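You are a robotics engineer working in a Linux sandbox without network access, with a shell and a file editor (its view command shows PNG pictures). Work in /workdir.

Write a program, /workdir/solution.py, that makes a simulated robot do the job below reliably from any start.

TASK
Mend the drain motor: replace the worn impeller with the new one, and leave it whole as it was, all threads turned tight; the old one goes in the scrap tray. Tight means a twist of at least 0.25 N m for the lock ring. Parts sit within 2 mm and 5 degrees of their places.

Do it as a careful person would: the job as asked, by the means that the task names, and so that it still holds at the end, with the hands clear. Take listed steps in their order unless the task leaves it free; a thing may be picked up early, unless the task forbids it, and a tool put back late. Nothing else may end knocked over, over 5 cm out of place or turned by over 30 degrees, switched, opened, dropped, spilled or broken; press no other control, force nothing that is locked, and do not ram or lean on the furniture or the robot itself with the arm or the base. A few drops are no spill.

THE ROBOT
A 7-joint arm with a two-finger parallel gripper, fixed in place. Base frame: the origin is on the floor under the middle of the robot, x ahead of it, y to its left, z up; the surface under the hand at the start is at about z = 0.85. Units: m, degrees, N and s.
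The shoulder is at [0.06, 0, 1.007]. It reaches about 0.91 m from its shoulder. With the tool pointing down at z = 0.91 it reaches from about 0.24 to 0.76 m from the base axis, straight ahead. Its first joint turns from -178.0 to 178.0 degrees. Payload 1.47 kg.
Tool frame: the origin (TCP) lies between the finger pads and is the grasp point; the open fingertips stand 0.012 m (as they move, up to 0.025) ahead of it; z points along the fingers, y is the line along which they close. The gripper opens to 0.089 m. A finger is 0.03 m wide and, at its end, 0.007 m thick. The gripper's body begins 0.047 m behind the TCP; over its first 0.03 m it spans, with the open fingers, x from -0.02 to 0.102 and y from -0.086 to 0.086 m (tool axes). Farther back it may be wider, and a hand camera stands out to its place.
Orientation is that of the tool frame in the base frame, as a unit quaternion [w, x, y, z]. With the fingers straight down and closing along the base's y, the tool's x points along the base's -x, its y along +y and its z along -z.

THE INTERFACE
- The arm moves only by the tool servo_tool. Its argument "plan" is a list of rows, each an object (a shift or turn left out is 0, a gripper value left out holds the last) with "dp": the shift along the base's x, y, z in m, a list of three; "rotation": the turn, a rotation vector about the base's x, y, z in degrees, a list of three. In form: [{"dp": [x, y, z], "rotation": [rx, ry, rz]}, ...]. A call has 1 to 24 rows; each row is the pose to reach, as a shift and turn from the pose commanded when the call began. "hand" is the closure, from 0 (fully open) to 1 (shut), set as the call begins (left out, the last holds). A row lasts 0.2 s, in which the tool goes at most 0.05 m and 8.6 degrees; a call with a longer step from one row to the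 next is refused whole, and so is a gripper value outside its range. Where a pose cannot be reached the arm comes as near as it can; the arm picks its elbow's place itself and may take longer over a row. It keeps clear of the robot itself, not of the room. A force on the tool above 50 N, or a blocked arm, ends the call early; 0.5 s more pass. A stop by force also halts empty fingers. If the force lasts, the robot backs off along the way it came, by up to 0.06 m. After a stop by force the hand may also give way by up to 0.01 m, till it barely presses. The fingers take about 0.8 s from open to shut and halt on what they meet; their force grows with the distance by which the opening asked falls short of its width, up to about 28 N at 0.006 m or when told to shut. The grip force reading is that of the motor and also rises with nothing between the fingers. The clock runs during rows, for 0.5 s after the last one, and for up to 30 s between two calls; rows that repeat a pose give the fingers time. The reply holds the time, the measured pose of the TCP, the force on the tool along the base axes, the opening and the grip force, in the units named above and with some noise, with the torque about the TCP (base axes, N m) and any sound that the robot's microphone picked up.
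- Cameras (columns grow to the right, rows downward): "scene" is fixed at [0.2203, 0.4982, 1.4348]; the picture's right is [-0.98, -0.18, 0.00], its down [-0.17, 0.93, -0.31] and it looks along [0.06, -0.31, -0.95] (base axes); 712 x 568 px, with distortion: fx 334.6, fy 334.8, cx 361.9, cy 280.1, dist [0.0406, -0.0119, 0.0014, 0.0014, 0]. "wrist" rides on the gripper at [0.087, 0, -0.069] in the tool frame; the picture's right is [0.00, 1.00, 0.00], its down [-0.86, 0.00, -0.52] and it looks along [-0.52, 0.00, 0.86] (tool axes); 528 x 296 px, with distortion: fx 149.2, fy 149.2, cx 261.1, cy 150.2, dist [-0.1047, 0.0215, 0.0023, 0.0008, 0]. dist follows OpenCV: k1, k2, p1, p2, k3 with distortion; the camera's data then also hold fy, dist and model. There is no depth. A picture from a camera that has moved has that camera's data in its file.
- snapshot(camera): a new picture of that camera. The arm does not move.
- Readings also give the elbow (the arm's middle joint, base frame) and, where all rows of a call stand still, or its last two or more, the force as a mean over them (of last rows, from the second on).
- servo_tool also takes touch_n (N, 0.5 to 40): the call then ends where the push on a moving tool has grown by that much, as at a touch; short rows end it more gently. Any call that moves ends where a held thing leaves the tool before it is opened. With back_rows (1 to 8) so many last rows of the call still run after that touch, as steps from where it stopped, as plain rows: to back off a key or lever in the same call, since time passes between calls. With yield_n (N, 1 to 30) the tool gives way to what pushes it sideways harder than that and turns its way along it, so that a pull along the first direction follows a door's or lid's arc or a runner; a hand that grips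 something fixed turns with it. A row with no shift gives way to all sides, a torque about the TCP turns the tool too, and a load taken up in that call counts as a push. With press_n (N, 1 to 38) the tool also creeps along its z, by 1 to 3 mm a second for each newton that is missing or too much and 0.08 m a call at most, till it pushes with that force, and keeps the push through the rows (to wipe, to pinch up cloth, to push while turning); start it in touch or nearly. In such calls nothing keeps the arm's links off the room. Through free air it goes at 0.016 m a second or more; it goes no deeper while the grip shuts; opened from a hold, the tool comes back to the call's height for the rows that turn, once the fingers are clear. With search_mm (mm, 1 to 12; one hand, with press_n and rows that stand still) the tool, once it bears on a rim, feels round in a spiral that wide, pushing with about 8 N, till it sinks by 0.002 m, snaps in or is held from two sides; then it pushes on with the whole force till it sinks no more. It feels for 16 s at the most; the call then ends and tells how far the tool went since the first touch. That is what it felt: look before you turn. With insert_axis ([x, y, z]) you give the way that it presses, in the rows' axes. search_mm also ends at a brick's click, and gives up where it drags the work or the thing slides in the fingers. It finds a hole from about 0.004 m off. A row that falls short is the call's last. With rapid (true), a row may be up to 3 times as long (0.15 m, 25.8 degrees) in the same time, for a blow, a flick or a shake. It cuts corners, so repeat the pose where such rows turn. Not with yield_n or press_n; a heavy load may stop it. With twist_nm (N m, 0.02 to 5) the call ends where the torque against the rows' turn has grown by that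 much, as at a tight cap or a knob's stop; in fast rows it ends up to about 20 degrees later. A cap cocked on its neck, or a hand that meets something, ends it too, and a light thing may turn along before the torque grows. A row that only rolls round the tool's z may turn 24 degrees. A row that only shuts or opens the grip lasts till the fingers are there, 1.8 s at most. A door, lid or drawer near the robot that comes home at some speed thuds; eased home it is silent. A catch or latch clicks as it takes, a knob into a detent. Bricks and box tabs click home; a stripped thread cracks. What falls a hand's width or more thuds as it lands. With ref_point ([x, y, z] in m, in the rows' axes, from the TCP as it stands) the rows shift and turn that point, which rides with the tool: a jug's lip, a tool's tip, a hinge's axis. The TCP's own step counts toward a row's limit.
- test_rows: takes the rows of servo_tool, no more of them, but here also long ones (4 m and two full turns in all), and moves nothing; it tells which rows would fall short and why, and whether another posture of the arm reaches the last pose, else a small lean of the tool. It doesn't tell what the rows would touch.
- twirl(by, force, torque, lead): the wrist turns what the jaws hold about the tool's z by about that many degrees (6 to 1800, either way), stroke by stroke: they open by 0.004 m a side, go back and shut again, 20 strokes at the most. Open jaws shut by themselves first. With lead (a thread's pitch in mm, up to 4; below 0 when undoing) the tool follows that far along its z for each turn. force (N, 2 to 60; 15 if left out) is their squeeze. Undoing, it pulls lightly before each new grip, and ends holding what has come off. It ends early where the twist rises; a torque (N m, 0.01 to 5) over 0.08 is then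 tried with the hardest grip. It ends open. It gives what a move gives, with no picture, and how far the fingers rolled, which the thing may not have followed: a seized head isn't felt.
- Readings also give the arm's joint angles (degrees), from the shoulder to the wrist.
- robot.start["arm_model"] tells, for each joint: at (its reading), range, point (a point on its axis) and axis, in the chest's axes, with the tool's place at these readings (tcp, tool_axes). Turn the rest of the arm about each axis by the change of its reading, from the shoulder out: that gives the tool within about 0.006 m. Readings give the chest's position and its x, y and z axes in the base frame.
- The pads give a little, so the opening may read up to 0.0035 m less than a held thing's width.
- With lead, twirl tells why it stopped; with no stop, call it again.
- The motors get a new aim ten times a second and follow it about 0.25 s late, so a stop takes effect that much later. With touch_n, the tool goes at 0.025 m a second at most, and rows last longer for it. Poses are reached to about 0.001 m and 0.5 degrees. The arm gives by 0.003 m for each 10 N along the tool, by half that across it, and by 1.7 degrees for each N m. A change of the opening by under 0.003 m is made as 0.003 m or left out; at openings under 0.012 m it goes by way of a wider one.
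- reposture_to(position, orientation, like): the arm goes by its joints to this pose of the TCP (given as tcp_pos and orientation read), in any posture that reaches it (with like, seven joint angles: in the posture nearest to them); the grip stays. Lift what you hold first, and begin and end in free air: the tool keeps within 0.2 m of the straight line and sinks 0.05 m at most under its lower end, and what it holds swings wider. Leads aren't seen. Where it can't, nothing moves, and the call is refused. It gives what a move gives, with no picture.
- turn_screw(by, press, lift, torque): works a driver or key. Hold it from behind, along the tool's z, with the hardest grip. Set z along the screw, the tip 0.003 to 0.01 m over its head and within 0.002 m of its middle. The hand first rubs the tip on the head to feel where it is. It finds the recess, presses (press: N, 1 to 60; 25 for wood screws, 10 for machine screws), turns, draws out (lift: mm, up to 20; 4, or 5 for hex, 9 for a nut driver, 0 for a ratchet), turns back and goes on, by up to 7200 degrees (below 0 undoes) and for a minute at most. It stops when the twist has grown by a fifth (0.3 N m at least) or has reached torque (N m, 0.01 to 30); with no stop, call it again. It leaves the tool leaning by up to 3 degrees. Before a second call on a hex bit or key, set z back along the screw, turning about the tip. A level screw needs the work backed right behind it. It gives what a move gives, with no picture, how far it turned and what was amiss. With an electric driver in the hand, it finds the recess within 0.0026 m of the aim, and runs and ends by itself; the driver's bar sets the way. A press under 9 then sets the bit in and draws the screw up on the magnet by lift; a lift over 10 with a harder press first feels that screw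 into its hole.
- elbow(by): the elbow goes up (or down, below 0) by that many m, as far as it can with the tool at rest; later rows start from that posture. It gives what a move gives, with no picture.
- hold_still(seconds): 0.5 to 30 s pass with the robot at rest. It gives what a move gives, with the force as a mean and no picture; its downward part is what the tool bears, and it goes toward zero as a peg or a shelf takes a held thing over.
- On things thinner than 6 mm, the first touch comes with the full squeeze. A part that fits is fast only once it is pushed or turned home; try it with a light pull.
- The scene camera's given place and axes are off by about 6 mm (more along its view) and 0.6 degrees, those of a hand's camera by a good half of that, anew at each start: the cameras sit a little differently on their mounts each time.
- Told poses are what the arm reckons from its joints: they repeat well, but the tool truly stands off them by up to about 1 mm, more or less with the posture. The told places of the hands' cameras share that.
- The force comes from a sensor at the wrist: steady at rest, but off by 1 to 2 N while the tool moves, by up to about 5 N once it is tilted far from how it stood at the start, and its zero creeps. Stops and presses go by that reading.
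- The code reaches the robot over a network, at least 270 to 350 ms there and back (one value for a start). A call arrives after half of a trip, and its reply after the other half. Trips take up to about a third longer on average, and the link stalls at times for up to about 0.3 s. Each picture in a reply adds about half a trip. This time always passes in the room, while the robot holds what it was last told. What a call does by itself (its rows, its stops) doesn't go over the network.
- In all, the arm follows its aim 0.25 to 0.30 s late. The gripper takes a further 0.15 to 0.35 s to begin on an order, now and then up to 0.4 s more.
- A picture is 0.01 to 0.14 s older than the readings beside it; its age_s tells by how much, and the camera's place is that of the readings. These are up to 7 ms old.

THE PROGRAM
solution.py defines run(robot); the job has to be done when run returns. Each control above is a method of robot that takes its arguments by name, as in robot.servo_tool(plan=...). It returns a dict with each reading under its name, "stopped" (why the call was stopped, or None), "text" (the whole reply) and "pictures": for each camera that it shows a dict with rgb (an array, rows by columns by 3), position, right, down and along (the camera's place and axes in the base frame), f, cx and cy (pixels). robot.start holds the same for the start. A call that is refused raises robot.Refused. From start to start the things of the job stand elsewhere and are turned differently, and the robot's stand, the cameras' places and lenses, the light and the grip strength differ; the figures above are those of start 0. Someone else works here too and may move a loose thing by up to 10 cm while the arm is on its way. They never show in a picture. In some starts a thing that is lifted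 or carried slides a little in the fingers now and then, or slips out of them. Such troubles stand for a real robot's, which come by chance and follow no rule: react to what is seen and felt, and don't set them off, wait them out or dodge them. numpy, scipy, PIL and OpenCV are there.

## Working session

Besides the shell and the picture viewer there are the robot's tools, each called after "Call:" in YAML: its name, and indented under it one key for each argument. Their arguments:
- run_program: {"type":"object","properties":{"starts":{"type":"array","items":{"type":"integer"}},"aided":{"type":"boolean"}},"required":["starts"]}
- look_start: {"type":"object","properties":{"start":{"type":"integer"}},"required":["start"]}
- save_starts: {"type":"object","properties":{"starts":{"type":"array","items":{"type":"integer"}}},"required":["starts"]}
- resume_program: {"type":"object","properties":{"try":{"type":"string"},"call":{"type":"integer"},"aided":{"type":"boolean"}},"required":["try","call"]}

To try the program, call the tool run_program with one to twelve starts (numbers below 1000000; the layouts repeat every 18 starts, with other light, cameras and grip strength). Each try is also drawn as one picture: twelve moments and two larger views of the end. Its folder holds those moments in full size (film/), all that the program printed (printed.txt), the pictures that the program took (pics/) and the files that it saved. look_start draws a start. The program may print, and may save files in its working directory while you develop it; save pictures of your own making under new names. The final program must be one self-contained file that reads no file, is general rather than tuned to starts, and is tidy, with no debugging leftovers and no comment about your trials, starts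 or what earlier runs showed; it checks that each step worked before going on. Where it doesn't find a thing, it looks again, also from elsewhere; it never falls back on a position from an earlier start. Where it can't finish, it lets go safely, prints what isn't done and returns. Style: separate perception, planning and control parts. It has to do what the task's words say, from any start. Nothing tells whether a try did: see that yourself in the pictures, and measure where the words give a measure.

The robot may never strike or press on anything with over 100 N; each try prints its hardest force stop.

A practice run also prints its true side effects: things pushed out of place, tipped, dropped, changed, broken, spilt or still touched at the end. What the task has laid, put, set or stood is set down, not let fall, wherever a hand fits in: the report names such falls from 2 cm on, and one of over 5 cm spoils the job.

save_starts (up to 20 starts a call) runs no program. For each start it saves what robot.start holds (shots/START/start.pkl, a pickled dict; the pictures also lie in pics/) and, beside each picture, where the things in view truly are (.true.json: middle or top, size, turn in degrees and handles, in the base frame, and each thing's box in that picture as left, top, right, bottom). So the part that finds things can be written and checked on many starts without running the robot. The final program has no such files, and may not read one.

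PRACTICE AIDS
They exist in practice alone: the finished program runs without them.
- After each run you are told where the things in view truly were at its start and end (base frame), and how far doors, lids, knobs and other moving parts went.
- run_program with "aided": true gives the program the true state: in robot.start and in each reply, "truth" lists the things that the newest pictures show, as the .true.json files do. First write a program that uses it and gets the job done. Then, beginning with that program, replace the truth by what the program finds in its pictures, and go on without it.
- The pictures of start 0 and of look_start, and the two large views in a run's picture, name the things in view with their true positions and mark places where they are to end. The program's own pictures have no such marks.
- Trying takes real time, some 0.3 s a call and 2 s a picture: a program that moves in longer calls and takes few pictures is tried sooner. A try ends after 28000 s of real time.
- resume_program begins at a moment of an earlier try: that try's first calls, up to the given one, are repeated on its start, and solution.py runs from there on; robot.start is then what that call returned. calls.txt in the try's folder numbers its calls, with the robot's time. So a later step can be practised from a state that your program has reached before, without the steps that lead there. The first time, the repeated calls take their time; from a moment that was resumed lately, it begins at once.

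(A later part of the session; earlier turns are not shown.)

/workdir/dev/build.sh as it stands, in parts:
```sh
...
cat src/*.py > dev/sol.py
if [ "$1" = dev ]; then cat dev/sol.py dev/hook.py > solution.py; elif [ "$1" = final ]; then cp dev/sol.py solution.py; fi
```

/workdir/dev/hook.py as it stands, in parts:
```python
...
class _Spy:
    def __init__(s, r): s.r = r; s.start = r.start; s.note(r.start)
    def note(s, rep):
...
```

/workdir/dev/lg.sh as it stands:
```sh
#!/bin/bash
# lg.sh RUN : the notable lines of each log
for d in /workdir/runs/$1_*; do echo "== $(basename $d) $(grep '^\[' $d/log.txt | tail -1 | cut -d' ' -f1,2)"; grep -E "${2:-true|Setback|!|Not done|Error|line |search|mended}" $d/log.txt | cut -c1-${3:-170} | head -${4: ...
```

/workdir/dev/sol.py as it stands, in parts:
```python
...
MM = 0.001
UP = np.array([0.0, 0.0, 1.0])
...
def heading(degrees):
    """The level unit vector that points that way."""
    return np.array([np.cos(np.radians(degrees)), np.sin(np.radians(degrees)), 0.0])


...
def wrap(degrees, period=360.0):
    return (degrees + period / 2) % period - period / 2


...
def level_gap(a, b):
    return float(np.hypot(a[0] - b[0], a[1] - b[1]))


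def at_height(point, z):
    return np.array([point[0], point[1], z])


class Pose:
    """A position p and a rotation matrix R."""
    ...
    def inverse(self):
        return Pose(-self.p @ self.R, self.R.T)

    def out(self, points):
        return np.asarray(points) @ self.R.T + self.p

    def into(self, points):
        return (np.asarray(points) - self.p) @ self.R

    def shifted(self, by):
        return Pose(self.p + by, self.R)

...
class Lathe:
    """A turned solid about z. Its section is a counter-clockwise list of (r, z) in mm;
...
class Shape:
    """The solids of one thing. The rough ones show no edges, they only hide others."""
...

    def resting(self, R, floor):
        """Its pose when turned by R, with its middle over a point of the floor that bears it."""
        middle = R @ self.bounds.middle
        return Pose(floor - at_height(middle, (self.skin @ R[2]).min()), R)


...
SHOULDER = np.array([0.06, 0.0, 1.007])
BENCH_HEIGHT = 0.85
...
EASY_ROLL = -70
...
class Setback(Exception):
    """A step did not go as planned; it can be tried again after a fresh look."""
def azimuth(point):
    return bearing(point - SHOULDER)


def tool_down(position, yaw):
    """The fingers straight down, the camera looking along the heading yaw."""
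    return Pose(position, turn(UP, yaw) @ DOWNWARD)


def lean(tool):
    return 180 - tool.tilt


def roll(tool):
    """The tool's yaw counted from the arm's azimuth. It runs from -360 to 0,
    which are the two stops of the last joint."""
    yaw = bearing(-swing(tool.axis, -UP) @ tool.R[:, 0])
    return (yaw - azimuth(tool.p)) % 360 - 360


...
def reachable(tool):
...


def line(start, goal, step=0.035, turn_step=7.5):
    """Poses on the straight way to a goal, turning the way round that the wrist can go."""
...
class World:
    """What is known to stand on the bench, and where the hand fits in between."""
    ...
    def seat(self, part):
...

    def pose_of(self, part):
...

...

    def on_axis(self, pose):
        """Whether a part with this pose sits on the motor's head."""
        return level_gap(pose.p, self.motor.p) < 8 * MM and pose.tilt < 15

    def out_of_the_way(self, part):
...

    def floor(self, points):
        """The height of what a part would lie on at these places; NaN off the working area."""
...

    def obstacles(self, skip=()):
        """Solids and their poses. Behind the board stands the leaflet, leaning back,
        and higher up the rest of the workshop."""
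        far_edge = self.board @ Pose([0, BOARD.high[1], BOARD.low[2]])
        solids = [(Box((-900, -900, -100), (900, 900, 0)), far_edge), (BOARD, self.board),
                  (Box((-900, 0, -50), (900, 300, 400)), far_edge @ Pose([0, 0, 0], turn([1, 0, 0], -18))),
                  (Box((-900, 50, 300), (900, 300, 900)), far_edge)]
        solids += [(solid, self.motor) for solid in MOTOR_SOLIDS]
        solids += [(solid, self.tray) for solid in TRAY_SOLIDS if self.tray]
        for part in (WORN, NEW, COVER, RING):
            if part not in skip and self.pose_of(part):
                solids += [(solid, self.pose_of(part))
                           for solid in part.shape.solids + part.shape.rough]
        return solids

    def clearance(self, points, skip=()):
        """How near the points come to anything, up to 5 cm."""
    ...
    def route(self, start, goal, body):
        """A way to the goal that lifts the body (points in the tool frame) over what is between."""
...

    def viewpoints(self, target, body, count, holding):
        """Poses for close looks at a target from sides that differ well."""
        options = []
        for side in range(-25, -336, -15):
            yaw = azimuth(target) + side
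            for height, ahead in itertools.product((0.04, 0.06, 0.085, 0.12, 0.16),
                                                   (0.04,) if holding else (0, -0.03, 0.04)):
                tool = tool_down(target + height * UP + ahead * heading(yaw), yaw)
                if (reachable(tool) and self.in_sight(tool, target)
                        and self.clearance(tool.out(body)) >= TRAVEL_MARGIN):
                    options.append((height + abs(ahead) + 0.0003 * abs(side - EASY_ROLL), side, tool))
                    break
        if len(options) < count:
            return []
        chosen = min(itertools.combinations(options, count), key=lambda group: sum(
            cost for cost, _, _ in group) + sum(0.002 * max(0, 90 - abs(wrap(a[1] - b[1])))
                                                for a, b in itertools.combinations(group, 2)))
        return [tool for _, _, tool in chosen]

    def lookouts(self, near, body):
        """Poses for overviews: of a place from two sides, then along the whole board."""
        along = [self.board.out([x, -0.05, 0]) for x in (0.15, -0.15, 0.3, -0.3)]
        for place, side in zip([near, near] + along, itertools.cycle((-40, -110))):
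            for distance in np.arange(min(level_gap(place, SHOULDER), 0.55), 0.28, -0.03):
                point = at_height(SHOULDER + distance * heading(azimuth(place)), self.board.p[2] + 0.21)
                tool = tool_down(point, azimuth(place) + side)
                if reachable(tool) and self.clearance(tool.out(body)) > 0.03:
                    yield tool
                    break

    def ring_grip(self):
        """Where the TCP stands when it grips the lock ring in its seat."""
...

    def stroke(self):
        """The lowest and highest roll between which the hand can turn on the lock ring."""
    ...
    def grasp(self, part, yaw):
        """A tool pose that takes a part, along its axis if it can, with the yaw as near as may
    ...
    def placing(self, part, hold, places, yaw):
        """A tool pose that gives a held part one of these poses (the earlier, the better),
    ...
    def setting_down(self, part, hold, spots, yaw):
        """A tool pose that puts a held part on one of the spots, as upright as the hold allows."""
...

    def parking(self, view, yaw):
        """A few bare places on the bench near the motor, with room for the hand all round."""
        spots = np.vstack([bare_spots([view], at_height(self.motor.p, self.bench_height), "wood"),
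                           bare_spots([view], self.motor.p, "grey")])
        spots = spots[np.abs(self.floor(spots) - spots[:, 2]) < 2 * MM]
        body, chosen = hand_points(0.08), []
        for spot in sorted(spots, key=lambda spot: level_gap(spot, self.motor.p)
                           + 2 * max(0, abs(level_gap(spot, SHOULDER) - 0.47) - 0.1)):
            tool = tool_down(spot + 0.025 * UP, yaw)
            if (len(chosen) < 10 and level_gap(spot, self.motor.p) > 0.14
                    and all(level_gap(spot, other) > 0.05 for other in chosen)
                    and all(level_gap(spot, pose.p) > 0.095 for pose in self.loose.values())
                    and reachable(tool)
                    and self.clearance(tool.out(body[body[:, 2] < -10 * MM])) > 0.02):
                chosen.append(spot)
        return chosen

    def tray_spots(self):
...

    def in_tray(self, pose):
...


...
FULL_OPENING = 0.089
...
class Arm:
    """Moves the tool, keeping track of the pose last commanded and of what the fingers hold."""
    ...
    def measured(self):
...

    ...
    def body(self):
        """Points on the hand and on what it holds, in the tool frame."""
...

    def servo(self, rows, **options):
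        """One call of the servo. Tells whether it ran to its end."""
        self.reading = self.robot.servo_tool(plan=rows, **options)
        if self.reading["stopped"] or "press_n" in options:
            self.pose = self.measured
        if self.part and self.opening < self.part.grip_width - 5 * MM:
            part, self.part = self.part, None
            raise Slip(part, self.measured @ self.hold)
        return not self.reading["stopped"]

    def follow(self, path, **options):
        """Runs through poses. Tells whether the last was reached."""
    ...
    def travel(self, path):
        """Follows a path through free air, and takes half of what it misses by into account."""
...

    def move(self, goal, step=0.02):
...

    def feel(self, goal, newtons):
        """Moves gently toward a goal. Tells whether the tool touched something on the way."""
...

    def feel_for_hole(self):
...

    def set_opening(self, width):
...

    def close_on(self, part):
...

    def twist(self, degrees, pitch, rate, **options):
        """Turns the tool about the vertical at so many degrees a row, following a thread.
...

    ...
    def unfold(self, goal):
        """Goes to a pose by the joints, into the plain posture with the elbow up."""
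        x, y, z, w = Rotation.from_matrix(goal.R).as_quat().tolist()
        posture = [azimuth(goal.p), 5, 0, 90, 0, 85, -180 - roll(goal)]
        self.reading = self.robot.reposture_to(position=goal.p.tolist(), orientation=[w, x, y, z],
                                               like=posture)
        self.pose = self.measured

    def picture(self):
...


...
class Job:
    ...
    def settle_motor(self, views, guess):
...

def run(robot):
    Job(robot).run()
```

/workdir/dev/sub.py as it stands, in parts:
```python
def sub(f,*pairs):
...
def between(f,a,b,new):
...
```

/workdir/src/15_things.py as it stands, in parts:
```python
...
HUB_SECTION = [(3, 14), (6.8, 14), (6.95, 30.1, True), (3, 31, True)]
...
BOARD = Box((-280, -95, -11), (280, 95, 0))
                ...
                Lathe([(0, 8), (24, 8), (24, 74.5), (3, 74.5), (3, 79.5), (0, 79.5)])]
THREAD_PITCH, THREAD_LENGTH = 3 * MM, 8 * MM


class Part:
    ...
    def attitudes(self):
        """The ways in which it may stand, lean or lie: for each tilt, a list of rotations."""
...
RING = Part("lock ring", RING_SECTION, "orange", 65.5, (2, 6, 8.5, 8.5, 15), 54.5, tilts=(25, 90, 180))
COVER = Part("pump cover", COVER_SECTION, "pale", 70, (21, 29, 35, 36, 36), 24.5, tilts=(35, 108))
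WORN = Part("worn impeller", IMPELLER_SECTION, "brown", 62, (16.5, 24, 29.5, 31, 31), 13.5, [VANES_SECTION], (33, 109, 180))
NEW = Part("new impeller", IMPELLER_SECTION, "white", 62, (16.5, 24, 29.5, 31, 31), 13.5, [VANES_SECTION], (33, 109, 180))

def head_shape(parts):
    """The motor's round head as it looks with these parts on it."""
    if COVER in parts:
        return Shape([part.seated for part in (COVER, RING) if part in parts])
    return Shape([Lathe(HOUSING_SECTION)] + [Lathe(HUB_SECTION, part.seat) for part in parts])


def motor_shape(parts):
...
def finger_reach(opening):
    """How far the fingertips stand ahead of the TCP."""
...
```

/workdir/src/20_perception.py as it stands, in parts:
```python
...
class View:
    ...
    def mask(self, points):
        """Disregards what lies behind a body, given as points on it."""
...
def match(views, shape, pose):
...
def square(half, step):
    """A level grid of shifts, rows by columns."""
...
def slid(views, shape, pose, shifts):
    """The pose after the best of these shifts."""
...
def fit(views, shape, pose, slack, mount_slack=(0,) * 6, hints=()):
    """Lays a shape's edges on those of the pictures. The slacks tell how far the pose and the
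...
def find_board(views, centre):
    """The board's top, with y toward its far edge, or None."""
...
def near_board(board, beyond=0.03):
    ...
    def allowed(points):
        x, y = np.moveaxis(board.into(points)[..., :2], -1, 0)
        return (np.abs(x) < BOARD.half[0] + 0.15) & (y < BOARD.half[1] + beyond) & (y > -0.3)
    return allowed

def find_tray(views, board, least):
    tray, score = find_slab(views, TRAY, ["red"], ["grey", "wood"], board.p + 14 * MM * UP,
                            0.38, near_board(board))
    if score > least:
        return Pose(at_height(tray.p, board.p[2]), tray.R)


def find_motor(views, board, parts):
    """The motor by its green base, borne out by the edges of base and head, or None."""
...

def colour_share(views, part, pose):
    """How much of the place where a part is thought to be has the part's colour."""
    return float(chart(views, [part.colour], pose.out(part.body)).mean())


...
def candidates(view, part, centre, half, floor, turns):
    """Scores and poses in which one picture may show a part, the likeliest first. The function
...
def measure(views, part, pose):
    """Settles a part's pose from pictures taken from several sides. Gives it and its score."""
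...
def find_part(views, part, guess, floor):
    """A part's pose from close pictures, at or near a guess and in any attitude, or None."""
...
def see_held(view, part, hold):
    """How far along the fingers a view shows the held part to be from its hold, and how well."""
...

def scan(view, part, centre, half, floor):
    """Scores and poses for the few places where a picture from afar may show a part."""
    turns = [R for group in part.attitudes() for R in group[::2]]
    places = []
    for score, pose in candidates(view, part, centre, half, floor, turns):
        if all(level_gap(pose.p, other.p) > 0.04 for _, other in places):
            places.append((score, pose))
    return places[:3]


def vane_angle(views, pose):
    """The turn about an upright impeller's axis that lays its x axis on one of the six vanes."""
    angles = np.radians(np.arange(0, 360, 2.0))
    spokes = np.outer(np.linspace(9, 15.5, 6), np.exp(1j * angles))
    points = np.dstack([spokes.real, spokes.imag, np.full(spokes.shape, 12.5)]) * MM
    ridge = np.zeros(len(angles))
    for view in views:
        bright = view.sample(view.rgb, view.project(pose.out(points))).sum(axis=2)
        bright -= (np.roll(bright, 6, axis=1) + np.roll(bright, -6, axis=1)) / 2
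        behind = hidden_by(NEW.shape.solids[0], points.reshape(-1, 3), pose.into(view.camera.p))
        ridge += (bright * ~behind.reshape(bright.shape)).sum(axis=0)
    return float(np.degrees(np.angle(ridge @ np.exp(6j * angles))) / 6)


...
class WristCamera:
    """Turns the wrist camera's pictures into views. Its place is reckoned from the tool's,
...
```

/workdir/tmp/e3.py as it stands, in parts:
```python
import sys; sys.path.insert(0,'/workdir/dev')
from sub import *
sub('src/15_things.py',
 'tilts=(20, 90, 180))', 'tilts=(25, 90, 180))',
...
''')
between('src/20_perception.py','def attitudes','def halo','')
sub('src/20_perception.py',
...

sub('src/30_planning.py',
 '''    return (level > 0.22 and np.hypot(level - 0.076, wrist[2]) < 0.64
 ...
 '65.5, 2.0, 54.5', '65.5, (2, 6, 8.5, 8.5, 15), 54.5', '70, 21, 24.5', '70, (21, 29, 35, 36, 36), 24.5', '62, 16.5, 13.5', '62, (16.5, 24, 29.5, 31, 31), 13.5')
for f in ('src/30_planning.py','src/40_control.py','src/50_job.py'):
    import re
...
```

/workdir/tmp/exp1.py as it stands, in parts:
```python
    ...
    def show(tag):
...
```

```bash
cd /workdir; cat > src/50_job.py <<'EOF'


# ======================================================================================
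# The job
# ======================================================================================

TRIES = 8
TIGHT = 0.25
LOOKING_OPENING = 0.08


class Job:
    """The steps of the repair. Each can be begun again from whatever a setback left behind."""

    def __init__(self, robot):
        self.arm, self.camera = Arm(robot), WristCamera()
        self.first_picture = robot.start["pictures"]["wrist"]
        self.world = self.first_seen = None

    @property
    def yaw(self):
        return azimuth(self.world.motor.p) + EASY_ROLL

    # Looking

    def look(self, past_part=True):
        view = self.camera.view(self.arm.picture(), self.arm.measured.p, self.arm.opening)
        if past_part and self.arm.part:
            view.mask((view.tool @ self.arm.hold).out(self.arm.part.shape.skin))
        return view

    def go(self, goal):
        self.arm.travel(self.world.route(self.arm.pose, goal, self.arm.body()))

    def look_round(self, target):
        """Two close views of a place from different sides, or none if it is out of reach."""
        arm = self.arm
        if not arm.part and arm.opening < LOOKING_OPENING - 5 * MM:
            self.go(arm.pose.shifted(0.02 * UP))
            arm.set_opening(LOOKING_OPENING)
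        views = []
        for tool in sorted(self.world.viewpoints(target, arm.body(), bool(arm.part)),
                           key=lambda tool: abs(roll(tool) - roll(arm.pose))):
            self.go(tool)
            views.append(self.look())
        return views

    def overviews(self, near):
        """Views from high up, first of a place and then of the rest of the board."""
        for tool in self.world.lookouts(near, self.arm.body()):
            self.go(tool)
            yield self.look()

    def survey(self):
        """Finds the board and the motor, in the first picture or else from other places."""
        arm = self.arm
        views = [self.camera.view(self.first_picture, arm.measured.p, arm.opening)]
        for direction in (45, 15, 75, -15, 105, None):
            board = find_board(views[-2:], at_height(arm.pose.p, BENCH_HEIGHT - BOARD.low[2]))
            motor = board and find_motor(views[-1:], board, [WORN, COVER, RING])
            if motor:
                break
            if direction is None:
                raise Setback("the motor is not to be seen")
            arm.unfold(tool_down(SHOULDER + 0.36 * heading(direction) + 0.16 * UP, direction - 40))
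            views.append(self.look())
        self.world = World(board, motor)
        arm.unfold(self.world.rest())

    def calibrate(self):
        """Measures the camera's mount and the motor together, and feels the motor's height."""
        world, arm = self.world, self.arm
        head = head_shape(world.mounted)
        views = [self.look()]
        world.motor = find_motor(views, world.board, world.mounted) or world.motor
        for tool in world.circuit(arm.body()):
            self.go(tool)
            views.append(self.look())
        world.motor = self.camera.calibrate(views, head, world.motor)
        if len(views) < 4 or min(match([view], head, world.motor) for view in views) < 0.4:
            raise Setback("the pictures of the motor do not agree")
        top = world.seat(RING).p + RING.shape.bounds.high[2] * UP
        touch = tool_down(top + finger_reach(0.037) * UP, self.yaw)
        self.go(touch.shifted(0.05 * UP))
        arm.set_opening(0.037)
        if not motor_stands(self.look(), world.motor, world.mounted, 3 * MM):
            raise Setback("the motor has moved")
        arm.move(touch.shifted(12 * MM * UP))
        if not arm.feel(touch.shifted(-8 * MM * UP), 2):
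            raise Setback("the lock ring is not where it was seen")
        rise = (arm.measured.p[2] - touch.p[2]) * UP
        arm.move(touch.shifted(0.05 * UP))
        world.motor = self.camera.calibrate(views, head, world.motor.shifted(rise))
        world.board = find_board(views, world.board.p + rise) or world.board.shifted(rise)
        world.motor = settle_motor(views, world.motor, world.mounted)

    def find_motor_anew(self):
        world = self.world
        for view in self.overviews(world.motor.p):
            motor = find_motor([view], world.board, world.mounted)
            if motor:
                if level_gap(motor.p, world.motor.p) > 5 * MM:
                    world.motor = motor
                return
        raise Setback("the motor is not to be seen")

    def measure_motor(self):
        """Measures the motor from two sides. Gives the views."""
        world, shape = self.world, motor_shape(self.world.mounted)
        for _ in range(2):
            views = self.look_round(at_height(world.motor.p, world.head_top))
            guess = slid(views, shape, world.motor, square(9 * MM, 1.5 * MM))
            motor = settle_motor(views, guess, world.mounted)
            if match(views, shape, motor) > 0.42:
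                world.motor = motor
                return views
            self.find_motor_anew()
        raise Setback("the motor does not look as it should")

    def locate_tray(self, views=()):
        world = self.world
        for view in itertools.chain(views, self.overviews((world.tray or world.motor).p)):
            tray = find_tray([view], world.board)
            if tray:
                world.tray = tray
                return
        raise Setback("the scrap tray is not to be seen")

    def guesses(self, part):
        """Places worth a close look for a part: where it was last, then what overviews show."""
        world, tried = self.world, []
        last = world.loose.get(part)
        if last:
            yield last
        for view in self.overviews((last or world.motor).p):
            for other in PARTS:
                if other is not part and world.pose_of(other):
                    view.mask(world.pose_of(other).out(other.shape.skin))
            centre, half = (last.p, 0.25) if last else (world.board.p, 0.4)
            guess = scan(view, part, centre, half, world.floor, tried)
            if guess:
                tried.append(guess.p)
                yield guess

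    def locate(self, part):
        """Finds a part that is thought to be loose and measures its pose. Gives the views."""
        world = self.world
        for guess in self.guesses(part):
            world.loose[part] = guess
            views = self.look_round(guess.out(part.shape.bounds.middle) + 15 * MM * UP)
            del world.loose[part]
            if level_gap(guess.p, world.motor.p) < 0.04 and sits(views, part, world.seat(part)):
                world.mounted.append(part)
                return views
            pose = views and find_part(views, part, guess, world.floor)
            if pose:
                world.loose[part] = pose
                return views
        raise Setback(f"the {part.name} is not to be seen")

    # Taking and setting down

    def grip(self, part):
        """Measures a part and closes the fingers on it. Gives its pose in the tool frame."""
        world, arm = self.world, self.arm
        if part not in world.mounted:
            self.locate(part)
        if part in world.mounted:
            self.measure_motor()
        pose = world.pose_of(part)
        threaded = part is RING and world.on_axis(pose)
        tool = world.grasp(part, azimuth(pose.p) + world.stroke()[0] if threaded else self.yaw)
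        if not tool:
            raise Setback(f"there is no room to grip the {part.name}")
        self.go(tool.shifted(-0.05 * tool.axis))
        arm.set_opening(part.opening)
        view = self.look()
        if not (motor_stands(view, world.motor, world.mounted, 1.5 * MM) if part in world.mounted
                else match([view], part.shape, pose) > 0.25):
            raise Setback(f"the {part.name} has moved")
        arm.move(tool.shifted(-0.035 * tool.axis))
        if arm.feel(tool, 5):
            raise Setback(f"the fingers met something beside the {part.name}")
        arm.close_on(part)
        hold = tool.inverse() @ pose
        hold.p[[0, 2]] = arm.measured.into(pose.p)[[0, 2]]
        return hold

    def take(self, part):
        """Grips a part and draws it clear. Tells whether it was taken standing and from above."""
        world, arm = self.world, self.arm
        hold, pose = self.grip(part), world.pose_of(part)
        if part is RING and world.on_axis(pose):
            self.unscrew()
        if part in world.mounted:
            world.mounted.remove(part)
        world.loose.pop(part, None)
        arm.part, arm.hold = part, hold
        self.first_seen = see_held(self.look(past_part=False), part, hold)
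        start = arm.pose
        rise = max(world.head_top - pose.p[2], 0) if world.on_axis(pose) else 0
        if arm.feel(start.shifted((rise + 8 * MM) * UP), 6):
            arm.feel(start, 4)
            self.let_go()
            raise Setback(f"the {part.name} does not come free")
        return pose.tilt < 4 and lean(start) < 6

    def has_slid(self, view):
        """Whether a view shows the held part otherwise than it was seen when gripped."""
        before, clarity = self.first_seen
        now, score = see_held(view, self.arm.part, self.arm.hold)
        return abs(now - before) > 1.7 * MM or score < 0.6 * clarity

    def let_go(self):
        arm, part = self.arm, self.arm.part
        self.world.loose[part] = arm.measured @ arm.hold
        arm.set_opening(part.opening)
        arm.move(arm.pose.shifted(-0.03 * arm.pose.axis), step=0.01)

    def set_down(self, tool):
        """Brings the held part to rest by feel, at about this pose of the tool."""
        arm, part = self.arm, self.arm.part
        self.go(tool.shifted(0.025 * UP))
        arm.feel(tool.shifted(-10 * MM * UP), 3)
        if arm.measured.p[2] > tool.p[2] + 10 * MM:
            arm.move(tool.shifted(0.04 * UP))
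            raise Setback(f"something lies under the {part.name}")
        self.let_go()
        pose = self.world.loose[part]
        if pose.tilt < 45:
            self.world.loose[part] = Pose(at_height(pose.p, pose.out(part.shape.skin)[:, 2].min()))

    def park(self):
        """Puts the held part on a bare place of the bench, standing if the hold allows it."""
        world, arm = self.world, self.arm
        self.go(arm.pose.shifted(0.02 * UP))
        for view in itertools.chain([self.look()], self.overviews(world.motor.p)):
            tool = world.setting_down(arm.part, arm.hold, world.parking(view), self.yaw)
            if tool:
                return self.set_down(tool)
        raise Setback("there is no free place on the bench")

    # The lock ring's thread

    def regrip(self, new_roll, height):
        """Opens the fingers round the ring, turns back and grips it again."""
        arm, motor = self.arm, self.world.motor
        arm.set_opening(RING.opening)
        tool = tool_down(at_height(motor.p, height), azimuth(motor.p) + new_roll)
        arm.travel(line(arm.pose, tool))
        arm.close_on(RING)

    def ring_is_free(self):
        arm = self.arm
        start = arm.pose
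        if not arm.feel(start.shifted(4 * MM * UP), 3):
            return True
        arm.follow([start])
        return False

    def unscrew(self):
        """Undoes the gripped ring stroke by stroke, till a light pull lifts it."""
        arm, world = self.arm, self.world
        first, last = world.stroke()
        turned = 360 * (world.pose_of(RING).p[2] - world.seat(RING).p[2]) / THREAD_PITCH
        while turned < THREAD_TURN + 500:
            if turned > THREAD_TURN - 200 and self.ring_is_free():
                return
            if roll(arm.pose) > first + 30:
                self.regrip(first, arm.pose.p[2])
            if turned < 15:
                turned += arm.twist(15, THREAD_PITCH, 1.5, twist_nm=0.9)
            turned += arm.twist(last - roll(arm.pose), THREAD_PITCH, 7.5, twist_nm=0.6)
            if arm.reading["stopped"]:
                raise Setback("the lock ring does not turn")
        raise Setback("the lock ring does not come off")

    def run_down(self):
        """Turns the ring, which rests on its thread, down till it bears."""
        arm, home = self.arm, self.world.ring_grip()[2]
        last, first = self.world.stroke()
        self.regrip(first, home + THREAD_LENGTH)
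        turned = 0
        while turned < THREAD_TURN + 600:
            if roll(arm.pose) < last + 10:
                self.regrip(first, max(arm.pose.p[2], home + MM))
            near_home = arm.pose.p[2] < home + 3 * MM
            rate, limit = (2.5, 0.15) if near_home else (7.5, 0.25)
            turned -= arm.twist(max(last - roll(arm.pose), -20 * rate), THREAD_PITCH, rate,
                                twist_nm=limit)
            if arm.reading["stopped"] or arm.torque > limit:
                if not near_home:
                    raise Setback("the lock ring binds before it is home")
                return
        raise Setback("the lock ring does not take its thread")

    def tighten(self):
        """Turns the ring on in small steps, bearing down on the motor to keep it in place.
        The margin over what counts as tight is given up in part if the fingers keep slipping."""
        arm, world = self.arm, self.world
        for grip, margin in enumerate((0.15, 0.15, 0.12, 0.1, 0.07, 0.05)):
            self.regrip(world.stroke()[1] - 4 * grip, world.ring_grip()[2] + 0.5 * MM)
            arm.follow([arm.pose.shifted(-3 * MM * UP)])
            for _ in range(8):
                arm.twist(-2.5, 0, 1.3)
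                if arm.torque > TIGHT + margin:
                    return
        raise Setback("the lock ring does not get tight")

    # The steps

    def take_stock(self):
        self.locate_tray()
        self.locate(NEW)

    def set_aside(self, part):
        if not self.world.out_of_the_way(part):
            self.take(part)
            self.park()

    def worn_is_scrapped(self):
        world = self.world
        self.locate_tray(() if WORN in world.mounted else self.locate(WORN))
        return WORN in world.loose and world.in_tray(world.loose[WORN])

    def scrap_worn(self):
        world, arm = self.world, self.arm
        if self.worn_is_scrapped():
            return
        self.take(WORN)
        self.go(tool_down(world.tray.p + 0.11 * UP - 0.03 * heading(self.yaw), self.yaw))
        self.locate_tray([self.look()])
        tool = world.setting_down(WORN, arm.hold, world.tray_spots(), self.yaw)
        if not tool:
            raise Setback("there is no room to reach into the scrap tray")
        self.set_down(tool)
        if not self.worn_is_scrapped():
            raise Setback("the worn impeller is not in the tray")

    def line_up(self, part):
        """Brings the held part before the motor and checks both.
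        Gives the tool's pose with the part in its seat."""
        world, arm = self.world, self.arm
        for _ in range(3):
            yaw = azimuth(world.motor.p) + world.stroke()[1] if part is RING else self.yaw
            tool = world.placing(part, arm.hold, [world.seat(part)], yaw)
            if not tool:
                raise Setback(f"there is no room to fit the {part.name}")
            self.go(tool.shifted((world.rise(part) + 0.016) * UP - 0.04 * tool.R[:, 0]))
            view = self.look(past_part=False)
            if self.has_slid(view):
                raise Setback(f"the {part.name} has slid in the fingers")
            view.mask((view.tool @ arm.hold).out(part.shape.skin))
            if motor_stands(view, world.motor, world.mounted, 0.8 * MM):
                return tool
            self.measure_motor()
        raise Setback("the motor does not stay in place")

    def seat_part(self, part):
        """Takes a part and lowers it into its seat, the lock ring onto its thread."""
        world, arm = self.world, self.arm
        if not self.take(part):
            self.park()
            if not self.take(part):
                raise Setback(f"the {part.name} does not stand yet")
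        tool = self.line_up(part)
        above = tool.shifted((world.rise(part) + 0.016) * UP)
        rest = tool.shifted(THREAD_LENGTH * UP) if part is RING else tool
        arm.move(above)
        arm.move(above.shifted(-8 * MM * UP))
        arm.feel(rest.shifted(-7 * MM * UP), 4 if part is RING else 6)
        if arm.measured.p[2] > rest.p[2] + 1.5 * MM:
            arm.feel_for_hole()
        if arm.measured.p[2] > rest.p[2] + 1.5 * MM:
            arm.move(Pose(at_height(arm.pose.p, above.p[2]), arm.pose.R), step=0.01)
            raise Setback(f"the {part.name} does not go into its seat")

    def fit_on(self, part):
        world, arm = self.world, self.arm
        self.seat_part(part)
        if part is RING:
            world.loose[RING] = world.seat(RING).shifted(THREAD_LENGTH * UP)
            self.run_down()
            self.tighten()
        world.loose.pop(part, None)
        world.mounted.append(part)
        arm.set_opening(part.opening)
        arm.move(arm.pose.shifted(0.035 * UP), step=0.01)
        try:
            if not sits(self.measure_motor(), part, world.seat(part)):
                raise Setback(f"the {part.name} does not sit in its place")
        except Setback:
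            world.mounted.remove(part)
            world.loose[part] = world.seat(part)
            raise

    def withdraw(self):
        """Gets the hand empty and takes it clear of the work."""
        arm = self.arm
        if arm.part:
            self.park()
        else:
            arm.set_opening(min(arm.opening + 0.016, FULL_OPENING))
            arm.move(arm.pose.shifted(-0.04 * arm.pose.axis))
        self.go(self.world.rest())
        arm.unfold(self.world.rest())

    def recover(self, setback):
        """Clears the hand and takes a fresh look at the motor and at what has been lost."""
        world = self.world
        if isinstance(setback, Slip):
            world.loose[setback.part] = world.under(setback.pose.p)
        self.withdraw()
        self.find_motor_anew()
        if isinstance(setback, Slip):
            self.locate(setback.part)

    def attempt(self, step, *arguments):
        """Does a step, beginning it again after a setback. Tells whether it is done."""
        setback = None
        for _ in range(TRIES):
            try:
                if setback and self.world:
                    self.recover(setback)
                step(*arguments)
                return True
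            except (Setback, ValueError, cv2.error) as error:
                setback = error
                print(f"Setback: {error}.")
        return False

    def give_up(self):
        """Leaves what is held on whatever lies under it, if there is no better place."""
        arm = self.arm
        for put_down_here in (False, True):
            try:
                if arm.part and put_down_here:
                    arm.feel(Pose(at_height(arm.pose.p, BENCH_HEIGHT), arm.pose.R), 3)
                    self.let_go()
                return self.withdraw()
            except Setback as error:
                print(f"Setback: {error}.")

    def run(self):
        steps = [("find the motor", self.survey),
                 ("measure the motor", self.calibrate),
                 ("find the tray and the new impeller", self.take_stock),
                 ("take the lock ring off", self.set_aside, RING),
                 ("take the pump cover off", self.set_aside, COVER),
                 ("put the worn impeller in the tray", self.scrap_worn),
                 ("fit the new impeller", self.fit_on, NEW),
                 ("fit the pump cover", self.fit_on, COVER),
                 ("fit and tighten the lock ring", self.fit_on, RING),
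                 ("check that the worn impeller is still in the tray", self.scrap_worn),
                 ("move the hand clear", self.withdraw)]
        for k, (_, *step) in enumerate(steps):
            if not self.attempt(*step):
                if self.world:
                    self.give_up()
                print("Not done: " + "; ".join(entry[0] for entry in steps[k:]) + ".")
                return
        print("The drain motor is mended.")


def run(robot):
    Job(robot).run()
EOF
cat > tmp/e4.py <<'EOF'
import sys; sys.path.insert(0,'/workdir/dev')
from sub import *
sub('src/15_things.py','THREAD_PITCH, THREAD_LENGTH = 3 * MM, 8 * MM\n','THREAD_PITCH, THREAD_LENGTH = 3 * MM, 8 * MM\nTHREAD_TURN = 360 * THREAD_LENGTH / THREAD_PITCH\n',
 '\n\n\ndef head_shape','\nPARTS = (WORN, NEW, COVER, RING)\n\n\ndef head_shape')
sub('src/20_perception.py','def find_tray(views, board, least)','def find_tray(views, board)','score > least','score > 0.7','(y > -0.3)','(y > -0.38)',
'def colour_share','''def settle_motor(views, guess, parts):
    """The motor's pose from close by: its turn by the base, its place by the head."""
    guess = fit(views, motor_shape(parts), guess, (3, 3, 0, 0, 0, 8))[0]
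    return fit(views, head_shape(parts), guess, (3, 3, 0, 0, 0, 0))[0]


def motor_stands(view, motor, parts, tolerance):
    """Whether a view shows the motor where it is thought to be."""
    seen = settle_motor([view], motor, parts)
    return level_gap(seen.p, motor.p) < tolerance and match([view], motor_shape(parts), seen) > 0.4


def sits(views, part, seat):
    """Whether the views show a part in its seat. Of an impeller only the hub shows there."""
    shape = Shape([Lathe(HUB_SECTION)]) if part in (WORN, NEW) else part.shape
    seen = fit(views, shape, seat, (2, 2, 3, 3, 3, 0))[0]
    off = np.linalg.norm(seen.out(shape.bounds.middle) - seat.out(shape.bounds.middle))
    return off < 1.8 * MM and seen.tilt < 6 and match(views, shape, seen) > 0.4


def colour_share''')
between('src/20_perception.py','def scan','def vane_angle','''def scan(view, part, centre, half, floor, tried):
    """The likeliest pose of a part in a picture from afar, but for places tried, or None."""
    turns = [R for group in part.attitudes() for R in group[::2]]
    for score, pose in candidates(view, part, centre, half, floor, turns):
        if score > 0.45 and all(level_gap(pose.p, place) > 0.03 for place in tried):
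            return pose


''')
sub('src/30_planning.py','for part in (WORN, NEW, COVER, RING):','for part in PARTS:',
'def viewpoints(self, target, body, count, holding):\n        """Poses for close looks at a target from sides that differ well."""','def viewpoints(self, target, body, holding):\n        """Two poses for close looks at a target from sides that differ well, or none."""',
'def parking(self, view, yaw):','def parking(self, view):','tool = tool_down(spot + 0.025 * UP, yaw)','tool = tool_down(spot + 0.025 * UP, azimuth(spot) + EASY_ROLL)',
'''    def on_axis(self''','''    def rise(self, part):
        """How far a part has to be lifted from its seat to clear the motor's head."""
        return self.head_top - self.seat(part).p[2]

    def on_axis(self''',
'''    def obstacles(self''','''    def under(self, point):
        """An upright pose on whatever lies under a point."""
        return Pose(at_height(point, np.fmax(self.floor(point[None])[0], self.bench_height)))

    def obstacles(self''',
'''    def lookouts(self''','''    def rest(self):
        """A pose before the motor, high over the bench and clear of everything."""
        direction = azimuth(self.motor.p)
        return tool_down(SHOULDER + 0.38 * heading(direction) + 0.12 * UP, direction + EASY_ROLL)

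    def circuit(self, body):
        """Poses round the motor, at various distances, from which to calibrate the camera."""
        for side, height, ahead in ((-25, 0.15, 0), (-70, 0.15, 0.05), (-115, 0.145, 0),
                                    (-160, 0.19, 0), (-205, 0.16, -0.02)):
            yaw = azimuth(self.motor.p) + side
            tool = tool_down(self.motor.p + height * UP + ahead * heading(yaw), yaw)
            if reachable(tool) and self.clearance(tool.out(body)) > 8 * MM:
                yield tool

    def lookouts(self''')
between('src/30_planning.py','        if len(options) < count:','    def rest','''        pairs = [(a[0] + b[0] + 0.002 * max(0, 90 - abs(wrap(a[1] - b[1]))), (a[2], b[2]))
                 for a, b in itertools.combinations(options, 2)]
        return min(pairs, key=lambda pair: pair[0])[1] if pairs else ()

''')
sub('src/40_control.py','''    def servo(self, rows, **options):
        """One call of the servo. Tells whether it ran to its end."""
        self.reading = self.robot.servo_tool(plan=rows, **options)
''','''    def call(self, control, **arguments):
        try:
            self.reading = control(**arguments)
        except self.robot.Refused as refusal:
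            self.pose = self.measured
            raise Setback(f"the robot refused a move ({refusal})") from None

    def servo(self, rows, **options):
        """One call of the servo. Tells whether it ran to its end."""
        self.call(self.robot.servo_tool, plan=rows, **options)
''','''        if self.part and self.opening < self.part.grip_width - 5 * MM:
''','''        if self.part and (self.opening < self.part.grip_width - 5 * MM
                          or "left the tool" in (self.reading["stopped"] or "")):
''','''        self.reading = self.robot.reposture_to(position=goal.p.tolist(), orientation=[w, x, y, z],
                                               like=posture)
''','''        self.call(self.robot.reposture_to, position=goal.p.tolist(), orientation=[w, x, y, z],
                  like=posture)
''')
sub('dev/hook.py','s.r = r; s.start','s.r = r; s.Refused = r.Refused; s.start',
"def run(robot):\n    j =",'''def _fw(name, show):
    f = globals()[name]
    def g(*a, **k):
        r = f(*a, **k); print('  ', name, show(r, *a)); return r
    globals()[name] = g
_fw('see_held', lambda r, v, p, h: f'{p.name} {r[0] / MM:.1f} {r[1]:.2f}')
def _sits(r, views, part, seat):
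    shape = Shape([Lathe(HUB_SECTION)]) if part in (WORN, NEW) else part.shape
    seen = fit(views, shape, seat, (2, 2, 3, 3, 3, 0))[0]
    return f'{part.name} {r} {(seen.out(shape.bounds.middle) - seat.out(shape.bounds.middle)) / MM} {seen.tilt:.1f} {match(views, shape, seen):.2f}'
_fw('sits', _sits)
_fw('find_part', lambda r, views, part, *a: r and f'{part.name} score {measure(views, part, r)[1]:.2f}')
_tw = Arm.twist
def _twist(self, d, pitch, rate, **k):
    r = _tw(self, d, pitch, rate, **k)
    if pitch == 0: print('   tighten', self.torque, self.opening)
    return r
Arm.twist = _twist
_ffh = Arm.feel_for_hole
def _feel_for_hole(self):
    p = self.measured.p; _ffh(self); print('   search', (self.measured.p - p) / MM, self.reading['text'].split('\\n')[-1][:200])
Arm.feel_for_hole = _feel_for_hole
def run(robot):
    j =''')
EOF
python3 tmp/e4.py; dev/build.sh dev; cat > dev/names.py <<'EOF'
import ast,builtins,sys,re
s=open('/workdir/dev/sol.py').read(); t=ast.parse(s)
defined=set(dir(builtins)); used=set(); attrs=set(); defs=[]
for n in ast.walk(t):
    if isinstance(n,(ast.FunctionDef,ast.ClassDef)): defined.add(n.name); defs.append(n.name)
    elif isinstance(n,ast.arg): defined.add(n.arg)
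    elif isinstance(n,ast.alias): defined.add(n.asname or n.name)
    elif isinstance(n,ast.ExceptHandler) and n.name: defined.add(n.name)
    elif isinstance(n,ast.Name): (used if isinstance(n.ctx,ast.Load) else defined).add(n.id)
    elif isinstance(n,ast.Attribute): attrs.add(n.attr)
print('undefined',used-defined)
print('unused',[d for d in set(defs)|(defined-set(dir(builtins))) if d not in used|attrs and not d.startswith('_')])
print('long',[i+1 for i,l in enumerate(s.split('\n')) if len(l)>100])
EOF
python3 dev/names.py
```

```text
undefined set()
unused ['vane_angle']
long [286, 288, 289, 398, 767, 847, 905, 930]
```

Call:
run_program:
  starts: [12,13,14,20,21,23]
  aided: true

```text
start 12: the program ran to its end; ended at 661 s after 266 calls; force stops 0; side effects: none; picture: runs/019_start12/film.png
truly, at the start (base frame, m): drain motor body middle [0.504, 0.315, 0.901], turned -50.0 degrees; new impeller middle [0.514, 0.166, 0.876], turned 19.0 degrees; pump cover middle [0.504, 0.315, 0.952], turned -50.0 degrees; lock ring middle [0.504, 0.315, 0.935], turned -50.0 degrees; scrap top [0.634, 0.198, 0.865], turned 169.0 degrees
truly, at the end (base frame, m): drain motor body middle [0.505, 0.317, 0.901], turned -50.0 degrees; pump cover middle [0.505, 0.316, 0.952], turned -49.0 degrees; lock ring middle [0.505, 0.317, 0.935], turned -12.0 degrees; worn impeller middle [0.634, 0.198, 0.88], turned -43.0 degrees; scrap top [0.635, 0.198, 0.865], turned 169.0 degrees; drain motor board middle [0.456, 0.329, 0.855], turned -45.0 degrees; leaflet middle [0.471, 0.542, 0.997], turned -45.0 degrees; scrap tray middle [0.635, 0.198, 0.872], turned 169.0 degrees; button press lever middle [0.738, 0.383, 1.142], turned to -0.0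 degrees (shut 0.0, open 45.0); press ram middle [0.721, 0.41, 0.998], slid to -0.0 (shut 0.0, open 0.052); sealer arm middle [0.516, 0.621, 1.021], turned to -28.0 degrees (shut -28.0, open 0.0)
truly, parts that move: button press lever turns from 0 (shut) to 45 (open) degrees: -0 at the start, -0 to -0 on the way, -0 at the end; press ram slides from 0 (shut) to 52 (open) mm: -0 at the start, -0 to -0 on the way, -0 at the end; sealer arm turns from -28 (shut) to 0 (open) degrees: -28 at the start, -28 to -28 on the way, -28 at the end; ultrasonic timer turns from 0 (shut) to 270 (open) degrees: 0 at the start, 0 to 0 on the way, 0 at the end
The drain motor is mended.

start 13: the program ran to its end; ended at 650 s after 261 calls; force stops 0; side effects: none; picture: runs/019_start13/film.png
truly, at the start (base frame, m): drain motor body middle [0.457, 0.458, 0.901], turned -67.0 degrees; new impeller middle [0.633, 0.357, 0.876], turned 107.0 degrees; pump cover middle [0.457, 0.458, 0.952], turned -67.0 degrees; lock ring middle [0.457, 0.458, 0.935], turned -67.0 degrees; scrap top [0.65, 0.267, 0.865], turned -45.0 degrees; drain motor board middle [0.487, 0.433, 0.855], turned -45.0 degrees; leaflet middle [0.507, 0.648, 0.997], turned -45.0 degrees
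truly, at the end (base frame, m): drain motor body middle [0.457, 0.459, 0.901], turned -68.0 degrees; pump cover middle [0.457, 0.459, 0.952], turned -68.0 degrees; lock ring middle [0.457, 0.459, 0.935], turned -16.0 degrees; worn impeller middle [0.651, 0.268, 0.88], turned -71.0 degrees; scrap top [0.65, 0.267, 0.865], turned -45.0 degrees; drain motor board middle [0.487, 0.433, 0.855], turned -45.0 degrees; scrap tray middle [0.65, 0.267, 0.872], turned -45.0 degrees; leaflet middle [0.507, 0.648, 0.997], turned -45.0 degrees
truly, parts that move: press ram slides from 0 (shut) to 52 (open) mm: -0 at the start, -0 to -0 on the way, -0 at the end; button press lever turns from 0 (shut) to 45 (open) degrees: -0 at the start, -0 to -0 on the way, -0 at the end; ultrasonic timer turns from 0 (shut) to 270 (open) degrees: 0 at the start, 0 to 0 on the way, 0 at the end
The drain motor is mended.

start 14: the program ran to its end; ended at 619 s after 255 calls; force stops 0; side effects: none; picture: runs/019_start14/film.png
truly, at the start (base frame, m): drain motor body middle [0.323, 0.345, 0.901], turned -37.0 degrees; new impeller middle [0.471, 0.277, 0.876], turned -120.0 degrees; pump cover middle [0.323, 0.345, 0.952], turned -37.0 degrees; lock ring middle [0.323, 0.345, 0.935], turned -37.0 degrees; scrap top [0.511, 0.188, 0.865], turned 133.0 degrees; scrap tray middle [0.511, 0.188, 0.872], turned 133.0 degrees; drain motor board middle [0.338, 0.355, 0.855], turned -46.0 degrees
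truly, at the end (base frame, m): drain motor body middle [0.323, 0.346, 0.901], turned -37.0 degrees; pump cover middle [0.323, 0.347, 0.952], turned -36.0 degrees; lock ring middle [0.323, 0.346, 0.935], turned 7.0 degrees; worn impeller middle [0.512, 0.189, 0.88], turned -41.0 degrees; scrap top [0.511, 0.188, 0.865], turned 133.0 degrees; drain motor board middle [0.338, 0.355, 0.855], turned -46.0 degrees; leaflet middle [0.365, 0.578, 0.997], turned -45.0 degrees; scrap tray middle [0.511, 0.188, 0.872], turned 133.0 degrees; button press lever middle [0.632, 0.419, 1.142], turned to -0.0 degrees (shut 0.0, open 45.0); press ram middle [0.615, 0.446, 0.998], slid to -0.0 (shut 0.0, open 0.052); sealer arm middle [0.41, 0.657, 1.021], turned to -28.0 degrees (shut -28.0, open 0.0)
truly, parts that move: button press lever turns from 0 (shut) to 45 (open) degrees: -0 at the start, -0 to -0 on the way, -0 at the end; press ram slides from 0 (shut) to 52 (open) mm: -0 at the start, -0 to -0 on the way, -0 at the end; sealer arm turns from -28 (shut) to 0 (open) degrees: -28 at the start, -28 to -28 on the way, -28 at the end; ultrasonic timer turns from 0 (shut) to 270 (open) degrees: 0 at the start, 0 to 0 on the way, 0 at the end
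The drain motor is mended.

start 20: the program ran to its end; ended at 656 s after 279 calls; force stops 0; side effects: none; picture: runs/019_start20/film.png
truly, at the start (base frame, m): drain motor body middle [0.28, 0.425, 0.901], turned -31.0 degrees; new impeller middle [0.303, 0.26, 0.872], turned -83.0 degrees; pump cover middle [0.28, 0.425, 0.952], turned -31.0 degrees; lock ring middle [0.28, 0.425, 0.935], turned -31.0 degrees; worn impeller middle [0.28, 0.425, 0.938], turned -31.0 degrees; scrap top [0.523, 0.284, 0.865], turned 174.0 degrees; laundry brush middle [0.056, 0.594, 0.871], turned -35.0 degrees; leaflet middle [0.365, 0.578, 0.997], turned -45.0 degrees
truly, at the end (base frame, m): drain motor body middle [0.281, 0.425, 0.901], turned -31.0 degrees; new impeller middle [0.281, 0.426, 0.938], turned -86.0 degrees; pump cover middle [0.281, 0.425, 0.952], turned -33.0 degrees; lock ring middle [0.281, 0.425, 0.935], turned 18.0 degrees; worn impeller middle [0.521, 0.263, 0.88], turned -20.0 degrees; scrap top [0.523, 0.285, 0.865], turned 174.0 degrees; drain motor board middle [0.35, 0.364, 0.855], turned -45.0 degrees; leaflet middle [0.365, 0.578, 0.997], turned -45.0 degrees; sealer arm middle [0.41, 0.657, 1.021], turned to -28.0 degrees (shut -28.0, open 0.0); scrap tray middle [0.523, 0.285, 0.872], turned 174.0 degrees; laundry brush middle [0.056, 0.594, 0.871], turned -35.0 degrees; press ram middle [0.615, 0.446, 0.998], slid to -0.0 (shut 0.0, open 0.052)
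truly, parts that move: sealer arm turns from -28 (shut) to 0 (open) degrees: -28 at the start, -28 to -28 on the way, -28 at the end; press ram slides from 0 (shut) to 52 (open) mm: -0 at the start, -0 to -0 on the way, -0 at the end; print key slides from 0 (shut) to 3 (open) mm: -0 at the start, -0 to -0 on the way, -0 at the end; ultrasonic timer turns from 0 (shut) to 270 (open) degrees: 0 at the start, 0 to 0 on the way, 0 at the end; button press lever turns from 0 (shut) to 45 (open) degrees: -0 at the start, -0 to -0 on the way, -0 at the end; printer switch turns from 0 (shut) to 50 (open) degrees: -0 at the start, -0 to -0 on the way, -0 at the end
The drain motor is mended.

start 21: the program ran to its end; ended at 632 s after 260 calls; force stops 0; side effects: none; picture: runs/019_start21/film.png
truly, at the start (base frame, m): drain motor body middle [0.347, 0.47, 0.901], turned -48.0 degrees; new impeller middle [0.266, 0.388, 0.876], turned 3.0 degrees; pump cover middle [0.347, 0.47, 0.952], turned -48.0 degrees; lock ring middle [0.347, 0.47, 0.935], turned -48.0 degrees; worn impeller middle [0.347, 0.47, 0.938], turned -48.0 degrees; scrap top [0.514, 0.271, 0.865], turned -45.0 degrees; scrap tray middle [0.514, 0.271, 0.872], turned -45.0 degrees; drain motor board middle [0.35, 0.435, 0.855], turned -45.0 degrees; button press lever middle [0.632, 0.489, 1.142], turned to -0.0 degrees (shut 0.0, open 45.0); press ram middle [0.615, 0.516, 0.998], slid to -0.0 (shut 0.0, open 0.052); button blank middle [0.665, 0.057, 0.859], turned -45.0 degrees
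truly, at the end (base frame, m): drain motor body middle [0.347, 0.471, 0.901], turned -48.0 degrees; new impeller middle [0.347, 0.471, 0.938], turned 6.0 degrees; pump cover middle [0.347, 0.471, 0.952], turned -40.0 degrees; lock ring middle [0.347, 0.471, 0.935], turned 6.0 degrees; worn impeller middle [0.516, 0.272, 0.88], turned -31.0 degrees; scrap top [0.514, 0.271, 0.865], turned -45.0 degrees; drain motor board middle [0.35, 0.435, 0.855], turned -45.0 degrees; scrap tray middle [0.514, 0.271, 0.872], turned -45.0 degrees; leaflet middle [0.365, 0.648, 0.997], turned -45.0 degrees; button press lever middle [0.632, 0.489, 1.142], turned to -0.0 degrees (shut 0.0, open 45.0); press ram middle [0.615, 0.516, 0.998], slid to -0.0 (shut 0.0, open 0.052); sealer heat dial middle [0.446, 0.644, 0.886], turned to 0.0 degrees (shut 0.0, open 240.0); sealer arm middle [0.41, 0.727, 1.021], turned to -28.0 degrees (shut -28.0, open 0.0)
truly, parts that move: button press lever turns from 0 (shut) to 45 (open) degrees: -0 at the start, -0 to -0 on the way, -0 at the end; press ram slides from 0 (shut) to 52 (open) mm: -0 at the start, -0 to -0 on the way, -0 at the end; sealer heat dial turns from 0 (shut) to 240 (open) degrees: 0 at the start, 0 to 0 on the way, 0 at the end; sealer arm turns from -28 (shut) to 0 (open) degrees: -28 at the start, -28 to -28 on the way, -28 at the end; ultrasonic timer turns from 0 (shut) to 270 (open) degrees: 0 at the start, 0 to 0 on the way, 0 at the end; till key 1 slides from 0 (shut) to 3 (open) mm: -0 at the start, -0 to -0 on the way, -0 at the end
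The drain motor is mended.

start 23: the program ran to its end; ended at 672 s after 289 calls; force stops 0; side effects: none; picture: runs/019_start23/film.png
truly, at the start (base frame, m): drain motor body middle [0.381, 0.421, 0.901], turned -35.0 degrees; new impeller middle [0.433, 0.296, 0.876], turned -89.0 degrees; pump cover middle [0.381, 0.421, 0.952], turned -35.0 degrees; lock ring middle [0.381, 0.421, 0.935], turned -35.0 degrees; scrap top [0.505, 0.193, 0.865], turned -100.0 degrees; scrap tray middle [0.505, 0.193, 0.872], turned -100.0 degrees; button blank middle [0.7, 0.021, 0.859], turned -45.0 degrees
truly, at the end (base frame, m): drain motor body middle [0.381, 0.422, 0.901], turned -35.0 degrees; pump cover middle [0.381, 0.423, 0.952], turned -37.0 degrees; lock ring middle [0.381, 0.422, 0.935], turned 10.0 degrees; worn impeller middle [0.506, 0.192, 0.88], turned -41.0 degrees; scrap top [0.505, 0.193, 0.865], turned -100.0 degrees; drain motor board middle [0.385, 0.4, 0.855], turned -45.0 degrees; scrap tray middle [0.505, 0.193, 0.872], turned -100.0 degrees; leaflet middle [0.4, 0.613, 0.997], turned -45.0 degrees; button press lever middle [0.668, 0.454, 1.142], turned to -0.0 degrees (shut 0.0, open 45.0); press ram middle [0.65, 0.481, 0.998], slid to -0.0 (shut 0.0, open 0.052); sealer arm middle [0.445, 0.692, 1.021], turned to -28.0 degrees (shut -28.0, open 0.0)
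truly, parts that move: button press lever turns from 0 (shut) to 45 (open) degrees: -0 at the start, -0 to -0 on the way, -0 at the end; press ram slides from 0 (shut) to 52 (open) mm: -0 at the start, -0 to -0 on the way, -0 at the end; sealer arm turns from -28 (shut) to 0 (open) degrees: -28 at the start, -28 to -28 on the way, -28 at the end; ultrasonic timer turns from 0 (shut) to 270 (open) degrees: 0 at the start, 0 to 0 on the way, 0 at the end; laundry scale tare button slides from 0 (shut) to 2 (open) mm: -0 at the start, -0 to -0 on the way, -0 at the end
The drain motor is mended.
```

```bash
cd /workdir; dev/lg.sh 019 'true|Setback|!|Not done|Error|line |search|mended|False' 150 14
```

```text
== 019_start12 [640s v56]
The drain motor is mended.
== 019_start13 [637s v55]
The drain motor is mended.
== 019_start14 [606s v53]
The drain motor is mended.
== 019_start20 [638s v59]
   true hold new impeller [-0.26  0.5  -0.49] 30 v 35
   true hold new impeller [-0.22  0.31 -0.71] 30 v 36
The drain motor is mended.
== 019_start21 [619s v53]
The drain motor is mended.
== 019_start23 [660s v63]
   true hold new impeller [ 0.71 -0.13 -3.6 ] 0 v 35
Setback: the new impeller has slid in the fingers.
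   true hold new impeller [ 0.56  0.15 -3.2 ] 0 v 36
   true moved pump cover [-63.  24.   0.] tilt 0 v 45
The drain motor is mended.
```

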